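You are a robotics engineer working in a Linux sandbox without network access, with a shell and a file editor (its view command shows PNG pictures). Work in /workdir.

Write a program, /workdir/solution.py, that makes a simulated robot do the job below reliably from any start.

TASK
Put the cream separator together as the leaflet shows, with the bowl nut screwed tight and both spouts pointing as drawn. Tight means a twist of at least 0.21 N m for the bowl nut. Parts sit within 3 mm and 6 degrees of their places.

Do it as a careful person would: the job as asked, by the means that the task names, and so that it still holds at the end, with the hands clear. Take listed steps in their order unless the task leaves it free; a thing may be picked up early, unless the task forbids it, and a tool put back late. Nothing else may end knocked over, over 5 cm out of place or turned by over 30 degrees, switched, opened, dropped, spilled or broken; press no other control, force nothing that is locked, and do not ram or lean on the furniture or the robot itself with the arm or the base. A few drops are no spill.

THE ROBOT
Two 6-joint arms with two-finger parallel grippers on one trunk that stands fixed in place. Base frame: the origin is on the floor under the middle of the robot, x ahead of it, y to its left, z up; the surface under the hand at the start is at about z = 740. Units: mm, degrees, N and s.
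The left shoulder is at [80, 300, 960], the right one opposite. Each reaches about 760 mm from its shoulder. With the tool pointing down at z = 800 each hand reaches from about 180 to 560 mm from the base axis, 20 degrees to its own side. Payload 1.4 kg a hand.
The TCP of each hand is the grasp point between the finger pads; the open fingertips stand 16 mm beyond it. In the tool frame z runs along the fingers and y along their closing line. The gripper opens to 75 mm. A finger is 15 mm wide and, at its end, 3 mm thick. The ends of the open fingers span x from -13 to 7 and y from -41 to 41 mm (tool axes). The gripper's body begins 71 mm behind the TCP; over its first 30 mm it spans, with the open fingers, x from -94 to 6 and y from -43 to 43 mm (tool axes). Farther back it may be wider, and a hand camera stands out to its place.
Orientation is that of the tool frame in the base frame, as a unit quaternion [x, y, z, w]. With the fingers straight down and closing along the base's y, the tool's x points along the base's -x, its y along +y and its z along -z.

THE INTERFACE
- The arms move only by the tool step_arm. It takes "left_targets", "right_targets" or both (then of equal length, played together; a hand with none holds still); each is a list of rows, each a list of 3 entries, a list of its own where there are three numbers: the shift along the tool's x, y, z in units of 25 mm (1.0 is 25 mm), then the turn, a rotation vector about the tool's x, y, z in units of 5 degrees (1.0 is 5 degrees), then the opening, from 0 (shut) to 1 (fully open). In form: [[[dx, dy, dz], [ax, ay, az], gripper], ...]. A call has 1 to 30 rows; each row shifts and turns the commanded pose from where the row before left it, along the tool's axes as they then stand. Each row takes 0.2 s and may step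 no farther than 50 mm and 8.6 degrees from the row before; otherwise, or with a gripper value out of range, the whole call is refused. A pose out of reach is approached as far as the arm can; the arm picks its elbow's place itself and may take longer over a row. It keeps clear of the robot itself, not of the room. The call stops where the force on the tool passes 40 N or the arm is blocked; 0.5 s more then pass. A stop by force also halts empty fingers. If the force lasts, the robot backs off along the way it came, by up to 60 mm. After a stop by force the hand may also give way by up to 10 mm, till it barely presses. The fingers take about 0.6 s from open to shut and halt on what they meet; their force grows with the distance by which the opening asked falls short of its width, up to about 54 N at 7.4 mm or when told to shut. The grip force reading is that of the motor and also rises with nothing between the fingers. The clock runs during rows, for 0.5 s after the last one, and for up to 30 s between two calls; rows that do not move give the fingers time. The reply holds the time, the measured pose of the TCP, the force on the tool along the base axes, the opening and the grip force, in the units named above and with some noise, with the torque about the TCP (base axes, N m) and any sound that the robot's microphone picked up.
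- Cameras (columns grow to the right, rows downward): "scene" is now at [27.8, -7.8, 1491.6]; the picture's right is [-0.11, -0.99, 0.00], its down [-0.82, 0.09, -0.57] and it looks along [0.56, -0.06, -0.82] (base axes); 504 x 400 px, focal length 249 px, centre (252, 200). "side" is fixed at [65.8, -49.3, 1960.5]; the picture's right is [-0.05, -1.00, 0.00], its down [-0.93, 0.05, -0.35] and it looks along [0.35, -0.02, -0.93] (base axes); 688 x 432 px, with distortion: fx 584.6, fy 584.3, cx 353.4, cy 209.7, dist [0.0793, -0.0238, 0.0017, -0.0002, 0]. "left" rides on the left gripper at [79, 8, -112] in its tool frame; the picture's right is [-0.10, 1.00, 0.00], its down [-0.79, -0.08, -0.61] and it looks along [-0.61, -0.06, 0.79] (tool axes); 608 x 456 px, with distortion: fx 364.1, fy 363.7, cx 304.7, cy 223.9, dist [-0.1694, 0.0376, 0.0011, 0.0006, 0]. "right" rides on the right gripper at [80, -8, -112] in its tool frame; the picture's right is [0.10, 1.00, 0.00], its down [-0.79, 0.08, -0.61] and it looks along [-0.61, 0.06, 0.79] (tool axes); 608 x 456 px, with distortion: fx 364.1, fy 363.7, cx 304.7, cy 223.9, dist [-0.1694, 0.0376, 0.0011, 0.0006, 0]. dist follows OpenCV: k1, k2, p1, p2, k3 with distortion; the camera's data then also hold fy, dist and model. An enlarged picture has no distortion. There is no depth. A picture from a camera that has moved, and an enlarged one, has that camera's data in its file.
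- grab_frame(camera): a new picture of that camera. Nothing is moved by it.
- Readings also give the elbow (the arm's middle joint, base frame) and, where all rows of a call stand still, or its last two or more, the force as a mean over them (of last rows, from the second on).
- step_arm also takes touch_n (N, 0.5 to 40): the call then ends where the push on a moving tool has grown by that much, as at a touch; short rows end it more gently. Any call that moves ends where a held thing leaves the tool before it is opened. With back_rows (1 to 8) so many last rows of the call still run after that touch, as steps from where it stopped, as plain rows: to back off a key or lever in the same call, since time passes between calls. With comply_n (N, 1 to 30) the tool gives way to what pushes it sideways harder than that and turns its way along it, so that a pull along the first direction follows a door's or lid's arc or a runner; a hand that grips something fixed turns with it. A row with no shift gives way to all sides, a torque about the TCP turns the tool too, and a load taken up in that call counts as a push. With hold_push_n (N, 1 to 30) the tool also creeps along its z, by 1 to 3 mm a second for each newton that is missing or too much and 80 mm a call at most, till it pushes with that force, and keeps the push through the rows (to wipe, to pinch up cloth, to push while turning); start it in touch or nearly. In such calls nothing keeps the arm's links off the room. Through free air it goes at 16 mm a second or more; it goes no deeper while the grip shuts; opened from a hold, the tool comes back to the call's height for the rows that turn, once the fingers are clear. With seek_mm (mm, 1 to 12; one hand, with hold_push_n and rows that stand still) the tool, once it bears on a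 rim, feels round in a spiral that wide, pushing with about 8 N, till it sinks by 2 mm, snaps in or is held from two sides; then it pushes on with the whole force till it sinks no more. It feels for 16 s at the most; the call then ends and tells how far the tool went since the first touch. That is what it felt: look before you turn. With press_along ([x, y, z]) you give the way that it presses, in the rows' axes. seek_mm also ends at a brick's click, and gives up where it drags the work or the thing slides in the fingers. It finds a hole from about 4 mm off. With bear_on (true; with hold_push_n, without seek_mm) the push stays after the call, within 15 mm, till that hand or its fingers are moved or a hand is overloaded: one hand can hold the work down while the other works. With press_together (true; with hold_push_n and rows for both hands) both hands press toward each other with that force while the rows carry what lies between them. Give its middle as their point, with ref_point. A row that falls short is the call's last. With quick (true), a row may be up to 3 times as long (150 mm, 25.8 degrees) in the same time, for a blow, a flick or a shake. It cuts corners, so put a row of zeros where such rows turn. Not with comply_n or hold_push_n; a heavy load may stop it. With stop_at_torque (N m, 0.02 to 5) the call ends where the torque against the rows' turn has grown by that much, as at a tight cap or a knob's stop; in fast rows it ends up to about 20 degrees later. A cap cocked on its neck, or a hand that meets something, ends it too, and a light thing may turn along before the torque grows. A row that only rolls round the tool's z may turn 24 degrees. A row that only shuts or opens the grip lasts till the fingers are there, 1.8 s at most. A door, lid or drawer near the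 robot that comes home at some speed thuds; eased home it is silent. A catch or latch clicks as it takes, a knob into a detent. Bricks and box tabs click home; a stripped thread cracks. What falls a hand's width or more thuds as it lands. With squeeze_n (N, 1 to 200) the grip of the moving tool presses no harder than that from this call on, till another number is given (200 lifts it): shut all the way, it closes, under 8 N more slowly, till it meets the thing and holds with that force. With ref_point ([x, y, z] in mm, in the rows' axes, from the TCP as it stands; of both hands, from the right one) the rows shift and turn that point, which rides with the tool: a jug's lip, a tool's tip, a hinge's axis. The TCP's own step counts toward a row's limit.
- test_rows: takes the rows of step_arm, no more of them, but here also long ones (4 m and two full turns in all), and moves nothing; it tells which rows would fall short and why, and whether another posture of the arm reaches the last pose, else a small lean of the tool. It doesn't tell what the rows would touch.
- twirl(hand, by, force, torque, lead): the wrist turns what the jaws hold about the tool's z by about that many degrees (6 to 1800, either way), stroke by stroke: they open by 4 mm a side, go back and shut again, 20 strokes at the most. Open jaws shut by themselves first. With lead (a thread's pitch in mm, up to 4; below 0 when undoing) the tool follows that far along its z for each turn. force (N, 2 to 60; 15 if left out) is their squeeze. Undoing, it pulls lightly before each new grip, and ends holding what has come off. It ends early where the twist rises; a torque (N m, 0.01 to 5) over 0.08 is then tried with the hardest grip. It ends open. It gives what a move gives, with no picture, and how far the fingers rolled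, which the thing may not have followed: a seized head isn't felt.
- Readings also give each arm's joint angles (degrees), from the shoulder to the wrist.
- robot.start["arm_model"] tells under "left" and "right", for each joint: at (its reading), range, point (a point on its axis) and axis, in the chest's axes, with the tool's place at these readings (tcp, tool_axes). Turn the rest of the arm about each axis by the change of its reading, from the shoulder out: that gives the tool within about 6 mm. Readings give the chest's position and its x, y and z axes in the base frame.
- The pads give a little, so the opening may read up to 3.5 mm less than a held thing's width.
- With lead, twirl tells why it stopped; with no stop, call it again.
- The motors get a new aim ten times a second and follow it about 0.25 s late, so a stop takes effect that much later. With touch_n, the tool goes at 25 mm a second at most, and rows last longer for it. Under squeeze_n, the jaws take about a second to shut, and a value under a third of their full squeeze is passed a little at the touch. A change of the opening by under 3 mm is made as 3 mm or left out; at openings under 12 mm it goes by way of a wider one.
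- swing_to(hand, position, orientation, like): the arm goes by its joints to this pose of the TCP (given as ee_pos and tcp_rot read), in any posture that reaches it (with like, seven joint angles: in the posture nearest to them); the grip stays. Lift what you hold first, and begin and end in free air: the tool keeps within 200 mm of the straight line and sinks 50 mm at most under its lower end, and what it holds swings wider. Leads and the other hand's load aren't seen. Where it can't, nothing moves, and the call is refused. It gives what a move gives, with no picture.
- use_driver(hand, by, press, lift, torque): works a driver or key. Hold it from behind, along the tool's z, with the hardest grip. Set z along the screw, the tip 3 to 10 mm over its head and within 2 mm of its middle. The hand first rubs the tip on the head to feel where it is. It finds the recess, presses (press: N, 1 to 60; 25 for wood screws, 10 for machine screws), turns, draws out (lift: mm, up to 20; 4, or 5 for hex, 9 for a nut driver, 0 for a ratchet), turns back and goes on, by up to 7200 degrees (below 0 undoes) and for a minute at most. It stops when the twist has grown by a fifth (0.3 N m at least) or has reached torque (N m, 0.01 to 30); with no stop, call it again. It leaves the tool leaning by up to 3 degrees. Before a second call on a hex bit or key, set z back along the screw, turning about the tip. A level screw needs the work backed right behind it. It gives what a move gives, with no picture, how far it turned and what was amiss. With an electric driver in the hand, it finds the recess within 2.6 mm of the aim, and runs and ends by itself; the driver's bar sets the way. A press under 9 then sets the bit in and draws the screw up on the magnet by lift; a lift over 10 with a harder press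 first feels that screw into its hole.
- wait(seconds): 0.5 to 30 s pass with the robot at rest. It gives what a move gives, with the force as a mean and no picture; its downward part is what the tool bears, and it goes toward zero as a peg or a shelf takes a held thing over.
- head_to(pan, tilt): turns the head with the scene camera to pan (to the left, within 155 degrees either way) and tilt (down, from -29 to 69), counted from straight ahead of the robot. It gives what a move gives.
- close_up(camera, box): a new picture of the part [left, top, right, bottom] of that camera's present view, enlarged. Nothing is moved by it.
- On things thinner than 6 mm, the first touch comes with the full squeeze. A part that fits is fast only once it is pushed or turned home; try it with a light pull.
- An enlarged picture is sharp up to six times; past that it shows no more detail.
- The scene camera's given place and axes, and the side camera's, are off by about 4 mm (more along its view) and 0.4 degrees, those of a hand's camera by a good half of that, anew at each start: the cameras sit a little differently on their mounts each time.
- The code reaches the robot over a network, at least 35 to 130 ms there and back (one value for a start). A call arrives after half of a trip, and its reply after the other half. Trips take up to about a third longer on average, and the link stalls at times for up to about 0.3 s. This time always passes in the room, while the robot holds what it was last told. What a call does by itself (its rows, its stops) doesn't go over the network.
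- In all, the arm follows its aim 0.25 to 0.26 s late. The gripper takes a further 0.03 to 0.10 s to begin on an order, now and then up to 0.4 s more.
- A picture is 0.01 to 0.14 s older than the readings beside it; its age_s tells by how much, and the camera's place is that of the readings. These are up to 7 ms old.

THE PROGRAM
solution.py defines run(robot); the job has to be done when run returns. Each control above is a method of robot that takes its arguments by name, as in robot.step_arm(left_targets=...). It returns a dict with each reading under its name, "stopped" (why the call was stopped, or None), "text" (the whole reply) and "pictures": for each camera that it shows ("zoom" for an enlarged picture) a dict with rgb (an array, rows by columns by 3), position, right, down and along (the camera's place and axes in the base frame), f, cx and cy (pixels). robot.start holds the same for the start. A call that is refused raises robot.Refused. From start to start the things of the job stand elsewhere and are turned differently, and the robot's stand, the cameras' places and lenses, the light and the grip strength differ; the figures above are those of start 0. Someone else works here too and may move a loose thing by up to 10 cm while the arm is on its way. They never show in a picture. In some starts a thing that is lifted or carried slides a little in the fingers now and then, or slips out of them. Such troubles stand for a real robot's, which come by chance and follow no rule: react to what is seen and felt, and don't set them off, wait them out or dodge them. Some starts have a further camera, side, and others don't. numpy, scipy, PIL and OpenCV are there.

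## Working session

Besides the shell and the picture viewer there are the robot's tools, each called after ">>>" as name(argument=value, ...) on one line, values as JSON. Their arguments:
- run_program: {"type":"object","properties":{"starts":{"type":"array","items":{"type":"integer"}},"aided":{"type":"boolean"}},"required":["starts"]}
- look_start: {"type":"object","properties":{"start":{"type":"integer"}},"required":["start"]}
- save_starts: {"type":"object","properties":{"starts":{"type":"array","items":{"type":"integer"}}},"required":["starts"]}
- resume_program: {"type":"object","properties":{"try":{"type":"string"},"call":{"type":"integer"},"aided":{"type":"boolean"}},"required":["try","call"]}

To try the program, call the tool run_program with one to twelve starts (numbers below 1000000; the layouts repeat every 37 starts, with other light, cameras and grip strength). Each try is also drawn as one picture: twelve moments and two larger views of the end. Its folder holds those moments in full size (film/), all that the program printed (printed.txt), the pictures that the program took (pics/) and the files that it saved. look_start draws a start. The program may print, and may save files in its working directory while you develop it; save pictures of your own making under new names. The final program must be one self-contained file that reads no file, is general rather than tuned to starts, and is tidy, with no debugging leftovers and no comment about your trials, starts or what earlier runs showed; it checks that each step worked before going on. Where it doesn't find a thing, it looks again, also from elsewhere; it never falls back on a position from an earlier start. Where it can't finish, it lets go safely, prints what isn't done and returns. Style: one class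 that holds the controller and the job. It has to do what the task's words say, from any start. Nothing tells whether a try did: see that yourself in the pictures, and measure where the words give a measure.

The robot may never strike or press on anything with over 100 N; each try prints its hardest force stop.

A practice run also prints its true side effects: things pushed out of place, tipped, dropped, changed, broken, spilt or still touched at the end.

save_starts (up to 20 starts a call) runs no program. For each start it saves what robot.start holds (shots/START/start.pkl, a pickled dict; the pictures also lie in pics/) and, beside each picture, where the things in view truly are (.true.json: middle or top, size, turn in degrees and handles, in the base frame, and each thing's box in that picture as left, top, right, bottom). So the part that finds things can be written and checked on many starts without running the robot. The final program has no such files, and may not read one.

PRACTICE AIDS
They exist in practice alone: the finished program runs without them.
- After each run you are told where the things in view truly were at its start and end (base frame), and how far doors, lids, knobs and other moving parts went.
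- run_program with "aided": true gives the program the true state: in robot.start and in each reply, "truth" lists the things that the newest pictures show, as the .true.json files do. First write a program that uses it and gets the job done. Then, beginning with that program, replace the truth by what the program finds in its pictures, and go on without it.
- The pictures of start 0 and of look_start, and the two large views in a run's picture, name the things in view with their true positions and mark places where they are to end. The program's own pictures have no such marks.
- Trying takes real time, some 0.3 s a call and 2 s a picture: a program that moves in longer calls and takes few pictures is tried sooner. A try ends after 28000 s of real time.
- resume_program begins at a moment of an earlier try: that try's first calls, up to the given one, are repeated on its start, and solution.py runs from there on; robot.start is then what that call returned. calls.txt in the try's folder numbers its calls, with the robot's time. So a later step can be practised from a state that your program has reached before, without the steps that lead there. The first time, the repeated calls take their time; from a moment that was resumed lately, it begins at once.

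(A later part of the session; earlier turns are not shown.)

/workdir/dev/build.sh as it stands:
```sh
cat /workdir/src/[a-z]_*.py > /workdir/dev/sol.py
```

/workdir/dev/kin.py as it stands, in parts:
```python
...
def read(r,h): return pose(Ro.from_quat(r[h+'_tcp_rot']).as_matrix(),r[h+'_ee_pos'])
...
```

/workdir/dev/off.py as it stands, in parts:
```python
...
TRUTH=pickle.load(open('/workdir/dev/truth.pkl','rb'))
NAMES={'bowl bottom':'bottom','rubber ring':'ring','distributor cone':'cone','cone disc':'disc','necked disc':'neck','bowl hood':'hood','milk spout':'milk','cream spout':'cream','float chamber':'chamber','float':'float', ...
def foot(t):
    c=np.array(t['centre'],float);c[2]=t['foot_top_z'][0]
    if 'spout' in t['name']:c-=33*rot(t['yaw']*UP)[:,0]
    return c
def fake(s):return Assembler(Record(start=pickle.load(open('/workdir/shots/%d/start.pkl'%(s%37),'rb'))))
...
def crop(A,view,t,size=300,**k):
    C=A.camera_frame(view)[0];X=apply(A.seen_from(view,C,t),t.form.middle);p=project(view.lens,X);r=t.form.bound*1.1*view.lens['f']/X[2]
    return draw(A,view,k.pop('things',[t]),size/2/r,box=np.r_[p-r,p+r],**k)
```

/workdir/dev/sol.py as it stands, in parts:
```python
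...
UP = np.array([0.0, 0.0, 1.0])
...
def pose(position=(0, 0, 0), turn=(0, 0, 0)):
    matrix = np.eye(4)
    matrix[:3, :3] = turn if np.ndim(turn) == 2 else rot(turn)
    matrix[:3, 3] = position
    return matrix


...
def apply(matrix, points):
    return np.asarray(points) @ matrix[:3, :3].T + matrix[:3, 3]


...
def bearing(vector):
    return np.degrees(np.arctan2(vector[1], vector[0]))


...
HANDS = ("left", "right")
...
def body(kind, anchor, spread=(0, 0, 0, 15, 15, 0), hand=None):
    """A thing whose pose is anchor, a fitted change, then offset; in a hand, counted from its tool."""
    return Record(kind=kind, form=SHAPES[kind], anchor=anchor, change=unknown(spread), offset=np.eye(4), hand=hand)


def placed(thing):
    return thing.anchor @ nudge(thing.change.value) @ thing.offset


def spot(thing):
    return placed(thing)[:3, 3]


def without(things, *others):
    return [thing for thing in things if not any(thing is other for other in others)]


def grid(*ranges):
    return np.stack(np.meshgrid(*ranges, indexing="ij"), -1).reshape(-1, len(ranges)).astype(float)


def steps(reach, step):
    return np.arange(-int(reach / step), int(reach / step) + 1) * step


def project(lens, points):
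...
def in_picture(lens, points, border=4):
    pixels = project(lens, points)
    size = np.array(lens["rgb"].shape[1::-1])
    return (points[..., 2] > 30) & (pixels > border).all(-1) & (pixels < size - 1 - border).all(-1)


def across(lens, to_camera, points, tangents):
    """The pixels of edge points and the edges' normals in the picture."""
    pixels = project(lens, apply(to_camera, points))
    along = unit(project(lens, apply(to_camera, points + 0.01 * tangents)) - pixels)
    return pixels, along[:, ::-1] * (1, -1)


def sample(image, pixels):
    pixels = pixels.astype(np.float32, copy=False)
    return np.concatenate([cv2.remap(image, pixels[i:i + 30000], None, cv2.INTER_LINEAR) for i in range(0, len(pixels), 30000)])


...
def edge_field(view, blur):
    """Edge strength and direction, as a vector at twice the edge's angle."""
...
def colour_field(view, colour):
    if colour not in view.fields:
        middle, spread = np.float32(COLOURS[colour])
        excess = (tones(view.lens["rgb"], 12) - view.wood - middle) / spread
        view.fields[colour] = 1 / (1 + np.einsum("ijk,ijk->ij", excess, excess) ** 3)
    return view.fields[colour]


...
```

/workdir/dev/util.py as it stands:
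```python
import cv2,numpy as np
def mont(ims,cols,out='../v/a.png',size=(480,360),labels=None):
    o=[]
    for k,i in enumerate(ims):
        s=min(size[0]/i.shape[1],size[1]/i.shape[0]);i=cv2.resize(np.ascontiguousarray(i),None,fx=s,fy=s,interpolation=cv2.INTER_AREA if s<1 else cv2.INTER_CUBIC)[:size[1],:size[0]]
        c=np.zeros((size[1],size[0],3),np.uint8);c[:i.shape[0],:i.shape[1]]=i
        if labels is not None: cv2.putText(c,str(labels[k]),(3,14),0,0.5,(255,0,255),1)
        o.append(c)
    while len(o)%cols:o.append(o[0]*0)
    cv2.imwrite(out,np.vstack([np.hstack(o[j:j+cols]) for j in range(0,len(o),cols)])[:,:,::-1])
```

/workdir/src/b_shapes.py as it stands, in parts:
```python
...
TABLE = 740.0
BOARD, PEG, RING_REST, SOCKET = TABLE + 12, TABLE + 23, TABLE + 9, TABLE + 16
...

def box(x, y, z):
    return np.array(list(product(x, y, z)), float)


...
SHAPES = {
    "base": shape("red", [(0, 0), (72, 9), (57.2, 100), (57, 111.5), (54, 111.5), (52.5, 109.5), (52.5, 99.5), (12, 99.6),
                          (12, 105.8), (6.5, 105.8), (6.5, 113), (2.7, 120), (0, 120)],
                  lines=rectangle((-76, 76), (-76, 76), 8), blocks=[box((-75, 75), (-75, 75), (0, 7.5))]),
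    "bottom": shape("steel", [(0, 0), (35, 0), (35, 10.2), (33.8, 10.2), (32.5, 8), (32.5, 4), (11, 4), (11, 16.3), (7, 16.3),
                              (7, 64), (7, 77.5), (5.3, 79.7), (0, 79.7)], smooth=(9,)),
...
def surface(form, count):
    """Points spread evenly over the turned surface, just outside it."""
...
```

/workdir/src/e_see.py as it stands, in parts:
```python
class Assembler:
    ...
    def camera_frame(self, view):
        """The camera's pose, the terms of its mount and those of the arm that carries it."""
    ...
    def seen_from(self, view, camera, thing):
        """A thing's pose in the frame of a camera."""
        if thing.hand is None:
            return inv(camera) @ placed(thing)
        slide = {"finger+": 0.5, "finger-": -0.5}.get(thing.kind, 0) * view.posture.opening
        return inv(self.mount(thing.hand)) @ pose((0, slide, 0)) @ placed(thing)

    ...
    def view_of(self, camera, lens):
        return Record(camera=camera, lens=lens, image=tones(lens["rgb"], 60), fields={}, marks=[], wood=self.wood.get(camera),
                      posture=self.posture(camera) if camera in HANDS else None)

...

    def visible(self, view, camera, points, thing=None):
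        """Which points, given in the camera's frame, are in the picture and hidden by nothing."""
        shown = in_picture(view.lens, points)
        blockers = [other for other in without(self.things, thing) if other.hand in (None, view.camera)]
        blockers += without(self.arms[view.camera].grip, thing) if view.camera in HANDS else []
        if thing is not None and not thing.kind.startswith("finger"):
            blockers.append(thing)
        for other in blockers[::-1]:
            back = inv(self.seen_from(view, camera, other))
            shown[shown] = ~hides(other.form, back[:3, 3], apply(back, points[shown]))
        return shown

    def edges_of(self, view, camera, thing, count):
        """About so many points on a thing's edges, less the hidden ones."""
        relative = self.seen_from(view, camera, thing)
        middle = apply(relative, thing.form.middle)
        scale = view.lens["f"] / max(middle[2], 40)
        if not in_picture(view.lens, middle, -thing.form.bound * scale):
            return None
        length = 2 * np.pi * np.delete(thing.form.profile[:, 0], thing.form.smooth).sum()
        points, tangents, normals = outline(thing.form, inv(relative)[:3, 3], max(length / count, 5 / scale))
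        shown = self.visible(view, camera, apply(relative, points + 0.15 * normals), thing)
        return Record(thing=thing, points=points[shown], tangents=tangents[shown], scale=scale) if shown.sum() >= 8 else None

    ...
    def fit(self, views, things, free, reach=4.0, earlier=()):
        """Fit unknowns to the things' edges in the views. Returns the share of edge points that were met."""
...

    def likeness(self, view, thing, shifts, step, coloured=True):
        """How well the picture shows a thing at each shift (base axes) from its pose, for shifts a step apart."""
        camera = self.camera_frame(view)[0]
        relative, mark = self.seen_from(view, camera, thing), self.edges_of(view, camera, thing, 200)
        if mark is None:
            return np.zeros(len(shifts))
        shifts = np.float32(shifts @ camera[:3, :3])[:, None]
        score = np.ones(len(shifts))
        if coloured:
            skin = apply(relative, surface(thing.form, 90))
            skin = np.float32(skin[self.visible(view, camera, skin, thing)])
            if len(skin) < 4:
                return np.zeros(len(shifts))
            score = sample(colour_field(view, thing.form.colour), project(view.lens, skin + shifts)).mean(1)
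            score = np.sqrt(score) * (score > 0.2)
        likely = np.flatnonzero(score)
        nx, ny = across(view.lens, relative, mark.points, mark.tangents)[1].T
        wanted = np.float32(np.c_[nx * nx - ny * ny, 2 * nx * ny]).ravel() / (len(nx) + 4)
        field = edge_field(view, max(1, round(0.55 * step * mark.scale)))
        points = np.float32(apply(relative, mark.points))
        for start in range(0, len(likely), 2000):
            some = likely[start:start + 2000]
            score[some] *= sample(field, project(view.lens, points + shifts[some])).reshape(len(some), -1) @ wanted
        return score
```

View /workdir/v/a.png

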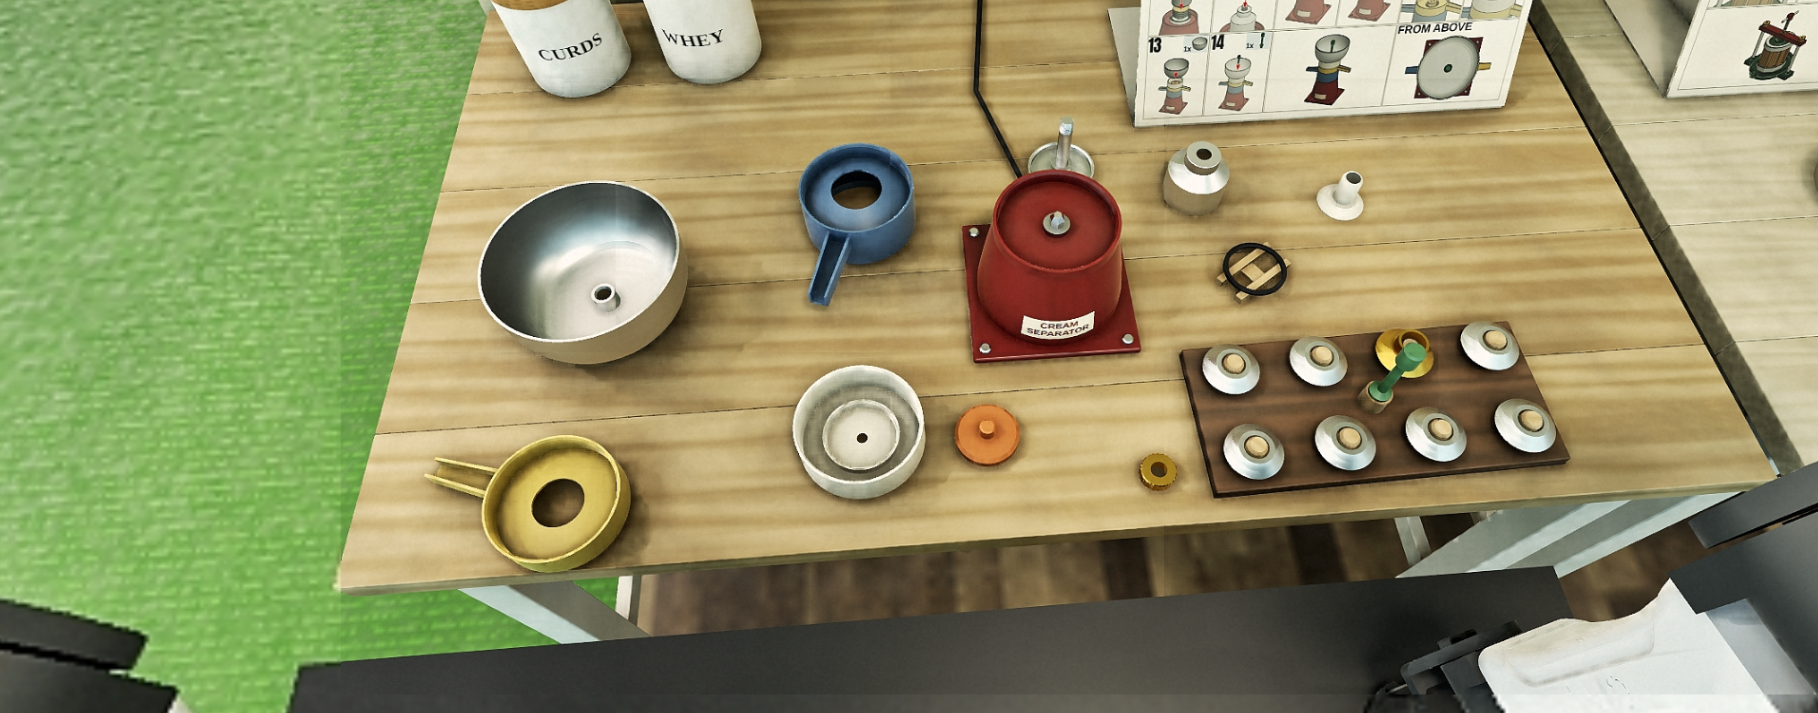

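```bash
cd /workdir/dev; python - <<'E'
import re
s=open('../src/e_see.py').read()
s=s.replace('''    def visible(self, view, camera, points, thing=None):
        """Which points, given in the camera's frame, are in the picture and hidden by nothing."""
        shown = in_picture(view.lens, points)
        blockers = [other for other in without(self.things, thing) if other.hand in (None, view.camera)]
        blockers += without(self.arms[view.camera].grip, thing) if view.camera in HANDS else []
        if thing is not None''','''    def visible(self, view, camera, points, thing=None, alone=False):
        """Which points, given in the camera's frame, can be seen; alone, only the thing itself hides any."""
        shown = in_picture(view.lens, points) | alone
        blockers = self.things + (self.arms[view.camera].grip if view.camera in HANDS else [])
        blockers = [other for other in without(blockers, thing) if other.hand in (None, view.camera) and not alone]
        if thing is not None''')
s=s.replace("def edges_of(self, view, camera, thing, count):","def edges_of(self, view, camera, thing, count, alone=False):")
s=s.replace("middle, -thing.form.bound * scale):","middle, -(thing.form.bound + 80 * alone) * scale):")
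s=s.replace("apply(relative, points + 0.15 * normals), thing)","apply(relative, points + 0.15 * normals), thing, alone)")
s=s[:s.index("    def likeness(")]+'''    def likeness(self, view, thing, shifts=np.zeros((1, 3)), step=1.0):
        """How well the picture shows a thing at each shift from its pose, for shifts a step apart."""
        camera, alone = self.camera_frame(view)[0], len(shifts) > 1
        relative, mark = self.seen_from(view, camera, thing), self.edges_of(view, camera, thing, 200, alone)
        if mark is None:
            return np.zeros(len(shifts))
        shifts = np.float32(shifts @ camera[:3, :3])[:, None]
        score = np.ones(len(shifts))
        if thing.form.colour:
            skin = apply(relative, surface(thing.form, 90))
            skin = np.float32(skin[self.visible(view, camera, skin, thing, alone)])
            if len(skin) < 4:
                return np.zeros(len(shifts))
            score = sample(colour_field(view, thing.form.colour), project(view.lens, skin + shifts)).mean(1)
            score = np.sqrt(score) * (score > 0.2)
        likely = np.flatnonzero(score)
        nx, ny = across(view.lens, relative, mark.points, mark.tangents)[1].T
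        wanted = np.float32(np.c_[nx * nx - ny * ny, 2 * nx * ny]).ravel() / (len(nx) + 4)
        field = edge_field(view, max(1, round(0.55 * step * mark.scale)))
        points = np.float32(apply(relative, mark.points))
        for start in range(0, len(likely), 2000):
            some = likely[start:start + 2000]
            score[some] *= sample(field, project(view.lens, points + shifts[some])).reshape(len(some), -1) @ wanted
        return score
'''
open('../src/e_see.py','w').write(s)
E
cat > ../src/f_find.py <<'E'

    # -------------------------------------------------------------- finding

    def sightings(self, view, kind, cells, reach=60):
        """Upright things of a kind within a reach of the given spots, as (likeness, thing), the best first."""
        step = 2.5 + SHAPES[kind].radius / 40
        shifts = grid(steps(reach, step), steps(reach, step), [0])
        scores = np.concatenate([self.likeness(view, body(kind, pose(cell)), shifts, step) for cell in cells])
        spots = np.concatenate([cell + shifts for cell in cells])
        for other in self.things:
            if other.kind in PARTS + ("base",) and not other.hand:
                scores[norm((spots - spot(other))[:, :2], axis=1) < other.form.radius + SHAPES[kind].radius - 8] = 0
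        found = []
        while len(found) < 4 and scores.max() > 0.06:
            thing = body(kind, pose(spots[scores.argmax()]), (0, 0, 8 * (kind in POINTED), 15, 15, 0))
            scores[norm(spots - spot(thing), axis=1) < 12] = 0
            if kind in POINTED:
                self.find_heading(view, thing)
            self.fit([view], [thing], [thing.change])
            found.append((self.likeness(view, thing)[0], thing))
        return sorted(found, key=lambda entry: -entry[0])

    def find_heading(self, view, thing):
        anchors = [pose(spot(thing), angle * UP) for angle in steps(POINTED[thing.kind], 3)]
        thing.anchor = max(anchors, key=lambda anchor: self.likeness(view, body(thing.kind, anchor), step=4)[0])
E
python - <<'E'
s=open('/workdir/src/b_shapes.py').read()
s=s.replace('''

def box(x, y, z):''','''PARTS = ("bottom", "ring", "cone") + ("disc",) * 7 + ("neck", "hood", "nut", "milk", "cream", "chamber", "float", "tank", "plug")
POINTED = {"base": 45, "rest": 90, "milk": 180, "cream": 180}


def box(x, y, z):''',1)
open('/workdir/src/b_shapes.py','w').write(s)
E
cat > t.py <<'E'
from off import *
ims=[];lab=[]
for s in (0,2,3):
    A=fake(s);lens,A.wood['scene']=pickle.load(open('tv%d.pkl'%s,'rb'));v=A.view_of('scene',lens);t0=time.time()
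    for kind,z in [('base',TABLE),('tank',TABLE),('milk',TABLE),('cream',TABLE),('chamber',TABLE),('float',TABLE),('plug',SOCKET),('neck',PEG),('hood',TABLE),('bottom',TABLE),('cone',TABLE),('disc',PEG),('ring',RING_REST),('nut',TABLE)]:
        F=A.sightings(v,kind,grid(range(240,750,120),range(-600,620,120),[z]))
        tr=[foot(t) for t in TRUTH[s] if NAMES[t['name']]==kind]
        print(s,kind,' '.join('%.2f'%f[0] for f in F),spot(F[0][1]) if F else '',min((spot(F[0][1])-x for x in tr),key=norm) if tr and F else '','%.1f'%bearing(placed(F[0][1])[:,0]) if F else '')
        if F:
            A.things.append(F[0][1])
            if s==3:ims.append(crop(A,v,F[0][1],380));lab.append(kind)
    print(time.time()-t0)
mont(ims,5,size=(380,380),labels=lab)
E
python t.py
```

```text
0 base 0.37 0.17 0.15 0.10 [ 454.33 -116.58  740.  ]  0.2
0 tank 0.45 0.15 0.14 0.08 [545.64 259.87 740.  ]  -0.0
0 milk 0.60 0.25 0.24 0.20 [542.69  65.39 740.  ] [ 3.71  1.41 -0.  ] -12.8
0 cream 0.52 0.27 0.23 0.18 [358.62 382.7  740.  ] [ 4.89 -2.8  -0.  ] -100.5
0 chamber 0.54 0.19 0.16 0.16 [398.46  67.75 740.  ] [ 5.46  0.75 -0.  ] 0.0
0 float 0.55 0.12 0.09 0.08 [ 299.69 -101.13  740.  ] [ 6.69  2.87 -0.  ] 0.0
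0 plug 0.39 0.08 0.07 0.06 [ 344.51 -433.76  756.  ]  -0.0
0 neck 0.53 0.32 0.12 0.08 [ 383.31 -475.55  763.  ] [ 6.31  6.45 -0.  ] -0.0
0 hood 0.39 0.21 0.18 0.15 [ 608.42 -392.97  740.  ] [ 4.42  6.03 -0.  ] 0.0
0 bottom 0.45 0.27 0.21 0.15 [ 611.18 -274.7   740.  ] [ 3.18  5.3  -0.  ] 0.0
0 cone 0.44 0.27 0.26 0.26 [ 563.5  -521.33  740.  ] [ 5.5   6.67 -0.  ] 0.0
0 disc 0.66 0.65 0.63 0.59 [ 304.87 -391.5   763.  ] [6.87 5.5  0.  ] -0.0
0 ring 0.60 0.07 0.00 0.00 [ 484.73 -373.21  749.  ] [ 4.73  5.79 -0.  ] 0.0
0 nut 0.61 0.14 0.07 0.00 [ 582.27 -178.07  740.  ]  -0.0
4.8251965045928955
2 base 0.37 0.21 0.14 0.12 [504.25  77.78 740.  ]  3.0
2 tank 0.42 0.16 0.10 0.10 [576.86 441.37 740.  ]  -0.0
2 milk 0.66 0.31 0.26 0.24 [722.09 197.61 740.  ] [ 5.97 -2.93  0.  ] -15.0
2 cream 0.47 0.20 0.19 0.16 [344.34 464.67 740.  ] [ 6.76 -2.49 -0.  ] -77.8
2 chamber 0.48 0.17 0.16 0.15 [447.53 212.17 740.  ] [ 5.53 -1.83  0.  ] 0.0
2 float 0.53 0.24 0.17 0.10 [624.1  -32.44 740.  ] [ 4.1  -3.44  0.  ] 0.0
2 plug 0.48 0.13 0.13 0.10 [ 352.35 -192.61  756.  ]  0.0
2 neck 0.53 0.27 0.10 0.04 [ 392.46 -234.4   763.  ] [ 2.46 -1.4   0.  ] 0.0
2 hood 0.34 0.25 0.19 0.17 [733.58   2.82 740.  ] [ 5.58 -3.18  0.  ] -0.0
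2 bottom 0.43 0.17 0.17 0.16 [ 545.2  -294.75  740.  ] [ 3.2  -2.75  0.  ] -0.0
2 cone 0.46 0.30 0.28 0.28 [ 408.68 -468.12  740.  ] [ 1.68 -2.12  0.  ] 0.0
2 disc 0.63 0.62 0.60 0.59 [ 311.91 -150.82  763.  ] [ 2.91 -0.82  0.  ] -0.0
2 ring 0.64 0.11 0.10 0.09 [ 542.04 -141.72  749.  ] [ 3.04 -2.72 -0.  ] 0.0
2 nut 0.59 0.29 0.17 0.15 [537.38 -62.47 740.  ]  0.0
4.938875675201416
3 base 0.30 0.14 0.09 0.00 [ 502.55 -118.19  740.  ]  1.3
3 tank 0.47 0.17 0.10 0.07 [514.2  308.77 740.  ]  -0.0
3 milk 0.59 0.26 0.24 0.19 [598.78  63.76 740.  ] [ 3.58  2.5  -0.  ] 161.2
3 cream 0.53 0.23 0.19 0.17 [309.61 325.31 740.  ] [5.89 4.32 0.  ] 69.1
3 chamber 0.44 0.16 0.14 0.13 [352.34  68.24 740.  ] [4.34 3.24 0.  ] 0.0
3 float 0.55 0.13 0.12 0.10 [347.53 -43.27 740.  ] [ 3.53  2.73 -0.  ] 0.0
3 plug 0.33 0.11 0.11 0.08 [ 349.03 -394.01  756.  ]  -0.0
3 neck 0.49 0.23 0.12 0.11 [ 389.8  -432.89  763.  ] [ 0.8   5.11 -0.  ] -0.0
3 hood 0.37 0.19 0.17 0.17 [ 611.42 -284.13  740.  ] [ 1.42  2.87 -0.  ] 0.0
3 bottom 0.35 0.15 0.15 0.13 [ 647.98 -149.05  740.  ] [1.98 1.95 0.  ] 0.0
3 cone 0.43 0.25 0.25 0.25 [ 584.75 -436.5   740.  ] [-0.25  3.5   0.  ] -0.0
3 disc 0.60 0.60 0.56 0.54 [ 306.77 -353.25  763.  ] [1.77 4.75 0.  ] 0.0
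3 ring 0.60 0.11 0.08 0.00 [ 501.5  -322.59  749.  ] [ 0.5   4.41 -0.  ] 0.0
3 nut 0.57 0.07 0.07 0.00 [ 300.18 -189.6   740.  ]  -0.0
4.826321363449097
```

View /workdir/v/a.png

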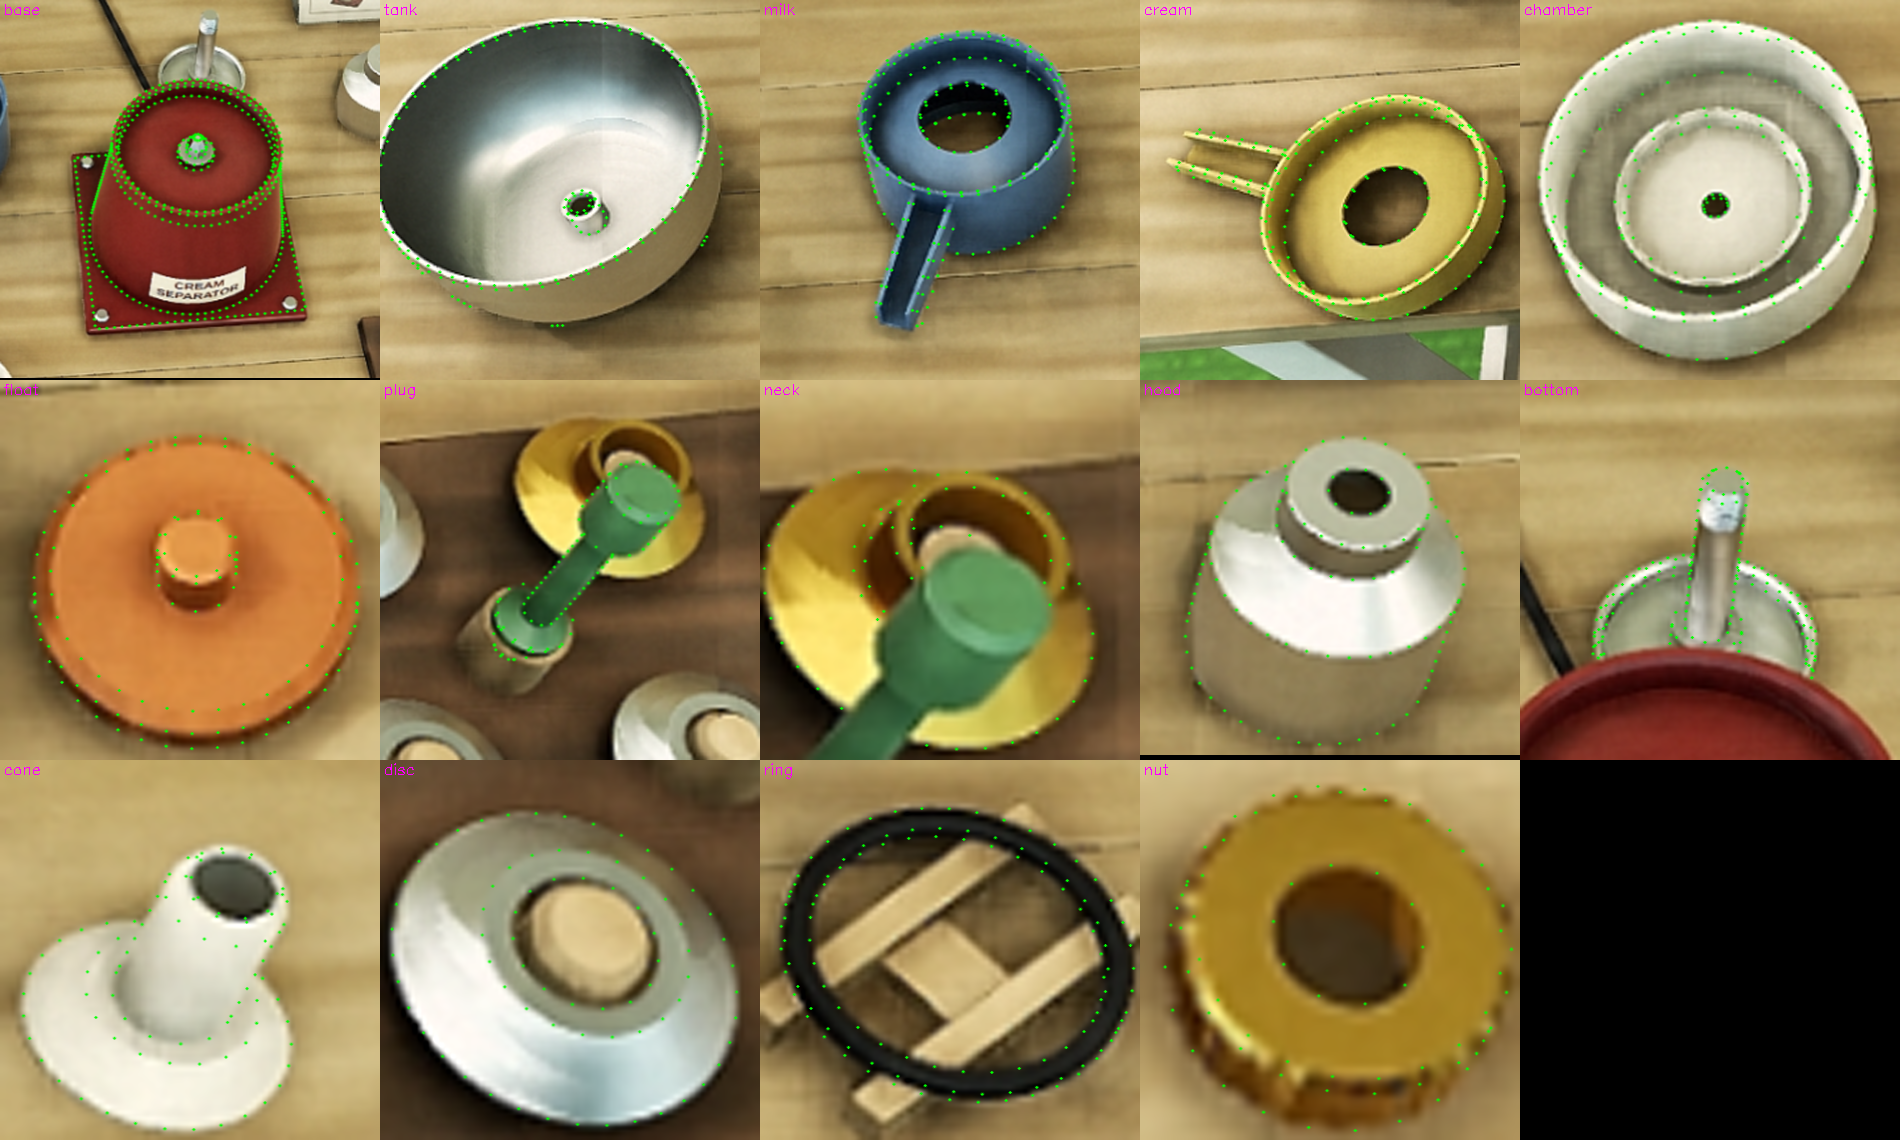

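```bash
cd /workdir/runs; ls; cut -c1-170 012_start0/log.txt | head -50; echo ...; cut -c1-170 014_start0/log.txt | grep -v -e settle -e '^grip ' | tail -36; tail -5 012_start0/calls.txt | cut -c1-400
```

```text
003_start0
004_start0
005_start0
005_start2
005_start3
006_start0
007_start0
007_start2
007_start3
008_start0
008_start3
009_start0
010_start0
011_start0
012_start0
013_start0
014_start0
015_start0
016_start0
0 turn -4.7 [  0.91  -0.82 184.87] [ 0.49 -0.15 -0.05  1.03 -1.82 -0.45] [-0.9, -0.6, 1.4] 0.07 30.6
0 turn -54.5 [  0.24  -0.71 185.07] [ 0.16  1.13 -1.06  2.01 -1.13 -0.84] [-2.5, -1.7, 1.8] 0.07 30.6
grip 46 45.7 0.0
settle right 3.2/12.0/1.3 1.3/3.9/0.7 0.5/2.9/0.3 0.8/0.5/0.2 0.8/0.5/0.2 0.7/0.5/0.2 1.0/-0.5/0.4 0.8/-0.6/0.4 0.7/-0.4/0.4 0.6/0.3/0.2
grip 0 31.0 20.9
1 turn -0.1 [ -0.72  -2.03 184.61] [ 0.23 -1.27 -0.06  1.14 -1.84 -0.3 ] [0.7, 0.5, 1.5] 0.09 31.0
1 turn -49.7 [ -0.92  -0.15 185.06] [ 0.15 -0.08 -0.79  1.97 -1.66 -0.47] [-1.6, -0.1, -1.0] 0.06 31.0
grip 46 46.1 0.1
settle right 3.1/4.7/1.0 1.4/1.7/0.4 0.5/-0.0/0.3
grip 0 31.0 20.9
2 turn 0.8 [  0.4   -2.2  186.41] [ 0.29 -1.12 -0.54  1.25 -1.78 -0.28] [-1.1, 0.7, 0.9] 0.06 31.0
2 turn -48.4 [ -0.49  -1.12 186.88] [ 0.34  0.21 -1.41  2.21 -1.98 -0.55] [-0.5, -1.1, 0.1] 0.06 31.0
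grip 46 46.1 0.1
settle right 1.8/3.5/1.8 2.2/0.6/0.3 1.3/-1.5/0.2 0.7/-1.2/0.3 0.6/-0.1/0.3
grip 0 30.2 26.2
3 turn 1.1 [  0.28  -3.33 186.68] [ 0.36 -1.01 -0.5   2.01 -2.16 -0.52] [-0.4, 0.3, 1.2] 0.09 30.2
3 turn -48.4 [ -0.95  -1.75 187.51] [ 0.36  0.19 -1.13  2.8  -2.1  -0.59] [0.2, 0.4, 0.8] 0.09 30.2
grip 46 46.4 0.1
settle right 3.3/6.3/1.0 1.3/3.6/0.7 0.5/1.4/0.5 0.3/-0.2/0.5
grip 0 30.2 26.2
4 turn 0.8 [ -1.53  -1.94 189.01] [ 0.17 -1.33 -0.3   1.09 -1.51 -0.2 ] [0.0, -0.3, -0.3] 0.06 30.2
4 turn -48.4 [ -2.28   0.1  189.21] [ 0.23  0.17 -1.46  2.17 -1.76 -0.59] [-1.3, -1.5, 0.2] 0.06 30.2
grip 46 46.1 0.1
settle right 2.6/2.0/1.8 1.2/0.4/0.6 0.7/-0.7/0.5
grip 0 30.2 26.4
5 turn 0.8 [ -1.3   -1.68 189.9 ] [ 0.39 -0.67  0.03  1.07 -1.9  -0.6 ] [0.4, -0.4, 2.7] 0.05 30.2
5 turn -49.0 [ -1.46  -0.51 190.19] [ 0.38  0.59 -0.81  1.85 -1.71 -0.94] [-2.8, -1.6, 0.3] 0.09 30.2
grip 46 46.1 0.0
settle right 6.0/9.3/2.5 1.9/3.9/1.1 0.8/-1.4/0.3 0.7/-2.4/0.3 0.6/-1.3/0.1 0.6/-0.8/0.1
grip 0 31.0 21.6
6 turn 0.3 [  0.38  -2.77 188.54] [ 0.43 -0.89  0.12  0.76 -2.12 -0.35] [-2.1, -0.9, 2.3] 0.04 31.0
6 turn -48.6 [ -1.18   0.52 189.25] [ 0.14  0.52 -0.91  2.04 -2.05 -0.62] [-0.1, -1.0, 0.3] 0.07 31.0
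grip 46 46.1 0.3
settle right 4.8/7.6/2.9 0.9/2.8/1.0 1.9/-2.6/0.5 0.6/-1.5/0.3 0.6/-0.5/0.2
grip 0 31.0 20.7
7 turn 0.6 [  0.29  -1.59 188.1 ] [ 0.16 -0.79  0.08  1.46 -2.02 -0.38] [0.4, 0.5, 2.3] 0.1 31.0
7 turn -49.0 [  0.11  -2.16 188.34] [ 0.2   0.71 -1.23  2.83 -1.71 -0.78] [-1.6, -0.7, 1.8] 0.03 31.0
grip 46 46.1 0.0
settle right 1.8/8.2/1.2 1.0/3.8/0.6 0.8/0.2/0.3 0.7/0.2/0.3
grip 0 29.9 26.6
8 turn 1.2 [  0.17  -1.1  188.59] [ 0.16 -1.56 -0.37  0.91 -2.07 -0.16] [0.0, -0.3, 0.3] 0.03 29.9
8 turn -48.0 [ -0.11  -0.35 188.83] [ 0.2  -0.27 -1.2   1.8  -2.32 -0.72] [-0.9, -2.4, -0.6] 0.06 29.9
grip 46 46.1 0.1
settle right 2.5/1.2/1.1 0.8/0.1/0.6 0.2/-0.0/0.4
grip 0 29.9 26.0
9 turn 0.5 [ -0.04  -2.03 188.51] [ 0.2  -1.44  0.01  0.97 -1.88 -0.32] [1.0, 1.3, 2.5] 0.06 29.9
9 turn -48.7 [ -1.11  -0.79 189.05] [ 0.19 -0.03 -0.97  1.97 -1.99 -0.84] [-0.6, -1.1, -0.4] 0.07 29.9
grip 46 46.1 0.1
settle right 2.9/3.4/1.8 0.8/1.6/0.8 1.2/-0.5/0.3 0.5/-0.8/0.4
grip 0 0.0 18.5
...
0 -54.3 [  3.08  -2.03 185.14] [ 0.21  0.91 -0.86  1.44  0.11 -1.17] [-2.9, -1.7, 1.0] 0.07 31.0
1 -53.9 [  0.95  -1.38 182.6 ] [ 0.24  0.26 -1.3   2.04 -1.48 -0.99] [-0.2, -0.7, 0.1] 0.02 31.7
2 -53.7 [  0.52   0.08 180.39] [ 0.35 -0.12 -1.48  1.34 -2.03 -0.8 ] [-2.0, -1.1, 0.3] 0.05 31.0
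3 -53.7 [  0.8   -0.34 182.94] [ 0.24  0.28 -0.82  1.21 -1.46 -1.01] [-3.2, -2.5, 1.0] 0.03 31.0
4 -54.1 [  1.1   -0.62 182.92] [ 0.18  0.36 -0.63  0.92 -1.1  -0.77] [-2.9, -1.4, -0.5] 0.06 31.7
5 -53.7 [  0.4   -0.69 179.36] [ 0.43  0.09 -0.98  1.62 -1.92 -1.15] [0.1, -1.5, -0.7] 0.03 30.6
6 -54.3 [ -0.03  -0.7  178.18] [ 0.33  0.14 -1.18  1.4  -1.71 -0.68] [-2.0, -2.5, -0.5] 0.07 31.3
7 -53.5 [  0.47   0.32 177.04] [ 0.25  0.01 -1.28  1.59 -2.16 -0.93] [-1.5, -1.3, -0.3] 0.05 31.3
8 -54.3 [  1.5   -0.96 176.98] [ 0.19 -0.27 -0.92  1.57 -1.52 -0.77] [-2.4, -2.6, -0.6] 0.07 30.6
9 -54.1 [  0.43  -0.49 177.11] [ 0.19 -0.04 -0.73  0.98 -1.59 -0.64] [-2.8, -1.8, -0.1] 0.04 31.7
10 -53.5 [  0.1    0.05 176.98] [ 0.22  0.21 -1.41  1.59 -1.82 -1.03] [-1.9, -2.6, -0.1] 0.08 31.0
11 -53.9 [  0.52  -0.42 176.18] [ 0.19  0.15 -0.84  1.13 -1.43 -1.03] [-2.9, -1.5, 0.3] 0.04 30.6
12 -53.8 [  0.34  -1.13 175.94] [ 0.27  0.06 -1.06  1.19 -1.74 -0.86] [-0.7, -0.6, -0.2] 0.06 31.7
13 -54.3 [ -0.57   0.88 175.23] [ 0.18  0.04 -0.85  0.48 -1.53 -0.35] [-2.5, -1.8, 0.2] 0.02 31.0
14 -53.5 [  0.2   -0.65 173.28] [ 0.08  0.31 -1.17  1.42 -1.71 -0.93] [-0.8, -1.3, 0.1] 0.04 31.0
15 -53.9 [  0.54  -0.53 173.6 ] [ 0.09  0.39 -0.81  1.43 -1.73 -0.67] [-1.8, -0.3, 0.3] 0.06 31.7
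16 -53.9 [  0.59  -1.3  171.65] [ 0.32  0.04 -0.78  1.21 -1.82 -1.1 ] [-1.7, -2.2, 0.1] 0.09 30.6
17 -54.3 [  0.59   0.25 172.37] [ 0.02  0.06 -0.14  0.54 -1.56 -0.57] [-2.8, -1.2, 0.5] 0.06 31.3
gripped 54.9 [  0.33  -0.08 173.93] [-0.17 -1.37 -0.38  0.39 -0.45  0.07] [-1.7, -0.9, -1.2] 0.0 31.0
tight 3 52.7 [ -0.03   0.1  173.8 ] [-0.06 -1.55 -0.21  0.12 -1.01 -0.23] [2.8, 0.4, 0.3] 0.06 31.0
tight 6 50.1 [  0.14  -0.3  173.76] [ 0.07 -1.66 -0.11 -0.06 -1.49 -0.64] [3.0, 0.6, 0.1] 0.06 31.0
tight 9 47.4 [  0.52  -0.77 173.98] [ 0.18 -1.7  -0.06 -0.08 -1.83 -0.78] [2.4, 0.3, -0.5] 0.05 31.0
tight 12 44.0 [  0.61  -0.78 174.01] [ 0.13 -1.55 -0.27  0.25 -1.63 -0.27] [1.8, 1.0, -0.4] 0.03 31.0
tight 15 41.0 [  0.85  -1.11 174.44] [ 0.19 -1.54 -0.17  0.16 -1.64 -0.27] [3.4, 0.4, 0.3] 0.04 31.0
tight 18 38.4 [  0.79  -0.9  174.19] [ 0.09 -1.8   0.3  -0.41 -1.54 -0.52] [0.9, -0.3, -0.6] 0.04 31.0
tight 21 35.1 [  0.58  -1.17 173.78] [ 0.13 -1.51 -0.29  0.21 -1.55 -0.47] [1.7, 0.7, 0.1] 0.05 31.0
tight 24 32.6 [  0.49  -0.83 174.06] [ 0.12 -1.74  0.21 -0.37 -1.7  -0.63] [1.7, 0.8, -0.3] 0.05 31.0
tight 27 29.1 [  0.46  -0.99 174.11] [ 0.04 -1.53 -0.08 -0.03 -1.36 -0.25] [2.7, 1.2, -0.1] 0.07 31.0
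tight 30 26.7 [  0.79  -1.1  174.2 ] [ 0.21 -1.74  0.28 -0.41 -1.8  -0.61] [0.9, 0.1, -0.6] 0.07 31.0
tight 33 23.6 [  0.68  -0.85 174.28] [ 0.13 -1.7   0.27 -0.38 -1.66 -0.45] [2.2, 1.5, 0.7] 0.09 31.0
552 740.9 s step_arm
553 743.5 s step_arm
554 749.5 s step_arm
555 749.5 s close_up
556 752.9 s step_arm
```

```bash
cd /workdir/runs; for r in 010 011; do head -2 ${r}_start0/calls.txt; grep -v -e settle -e '^grip ' ${r}_start0/log.txt | awk '/^---/{print;n=0;next} /STOP/{print;next} n++<1' | cut -c1-130; done
```

```text
1 3.2 s step_arm
2 6.9 s step_arm
--- bottom
112 [  0.17   0.41 114.32]
--- ring
STOP stopped in row 6 (right hand): the held thing left the tool; the commanded pose is now the measured one
160 [  0.     0.36 176.4 ]
--- cone
170 [ -0.59   0.45 170.37]
--- disc
170 [  0.76   0.99 173.15]
--- disc
1 0.1 s test_rows
2 0.1 s test_rows
{'stopped': None, 'text': "right hand would fall short: row 4, 5 (row 4: the arm would meet the robot's body; short by 10.0 mm and
--- bottom
113 [ -0.78   0.34 113.54] [ 0.18 -0.22  0.61 -1.86 -0.12 -0.03] [-0.4, -0.7, -1.2] 0.02 13.0
--- ring
160 [  0.59   2.21 160.45] [ 0.19  0.3   0.56 -0.31 -0.24  0.08] [1.6, 0.3, 1.3] 0.0 3.2
--- cone
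150 [ -1.25  -0.15 149.85] [ 0.01  0.14  1.16 -1.06  0.35 -0.15] [1.3, 0.6, 0.9] 0.02 20.2
--- disc
126.0 [  1.1    0.89 131.36] [ 0.21  0.35  0.92 -0.79 -0.37 -0.16] [-0.8, -0.2, 1.4] -0.01 51.5
--- disc
128.5 [  0.08   1.35 130.28] [-0.02  0.55  0.74 -0.54  0.16  0.01] [-0.3, -0.7, 1.5] -0.01 51.1
--- disc
131.0 [  0.04   1.46 137.68] [ 0.12  0.65  0.96 -1.13 -0.15  0.35] [-0.2, -0.4, 1.1] -0.01 51.1
--- disc
STOP stopped in row 1 (right hand): the force on the tool passed its limit at 72 N (the readings are from after the stop); the com
STOP stopped in row 4 (right hand): the held thing left the tool; the commanded pose is now the measured one
STOP stopped in row 14 (right hand): the force on the tool passed its limit at 61 N (the readings are from after the stop); the co
133.5 [  9.06  11.15 143.59] [0. 0. 0. 0. 0. 0.] [-0.3, 0.8, 0.3] 0.0 0.0
--- disc
136.0 [ -1.6   -1.22 140.67] [ 0.2   1.57  0.22 -2.2   0.29  0.09] [0.7, -0.2, 1.5] 0.02 50.4
--- disc
138.5 [ -0.52  -0.94 143.26] [ 0.12  1.87 -0.02 -2.09  0.29 -0.09] [0.5, 0.4, 1.2] 0.02 50.4
--- disc
141.0 [ -2.    -0.64 144.91] [ 0.11  1.7   0.17 -2.16  0.91  0.21] [1.0, -0.1, 1.3] 0.02 50.0
--- neck
144 [ -0.42  -0.45 143.96] [-0.05  2.14 -0.47 -1.35  0.64  0.23] [-0.5, 0.2, 0.6] -0.04 25.9
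--- hood
150 [ -2.24  -0.43 151.25] [ 0.29  1.43  0.65 -3.54  0.48 -0.01] [0.3, 0.0, -0.1] -0.01 33.5
--- nut
185 [ -0.48  -0.25 186.03] [ 0.3   1.82  0.   -2.62  1.02 -0.13] [0.5, 0.4, 0.5] -0.03 30.6
```

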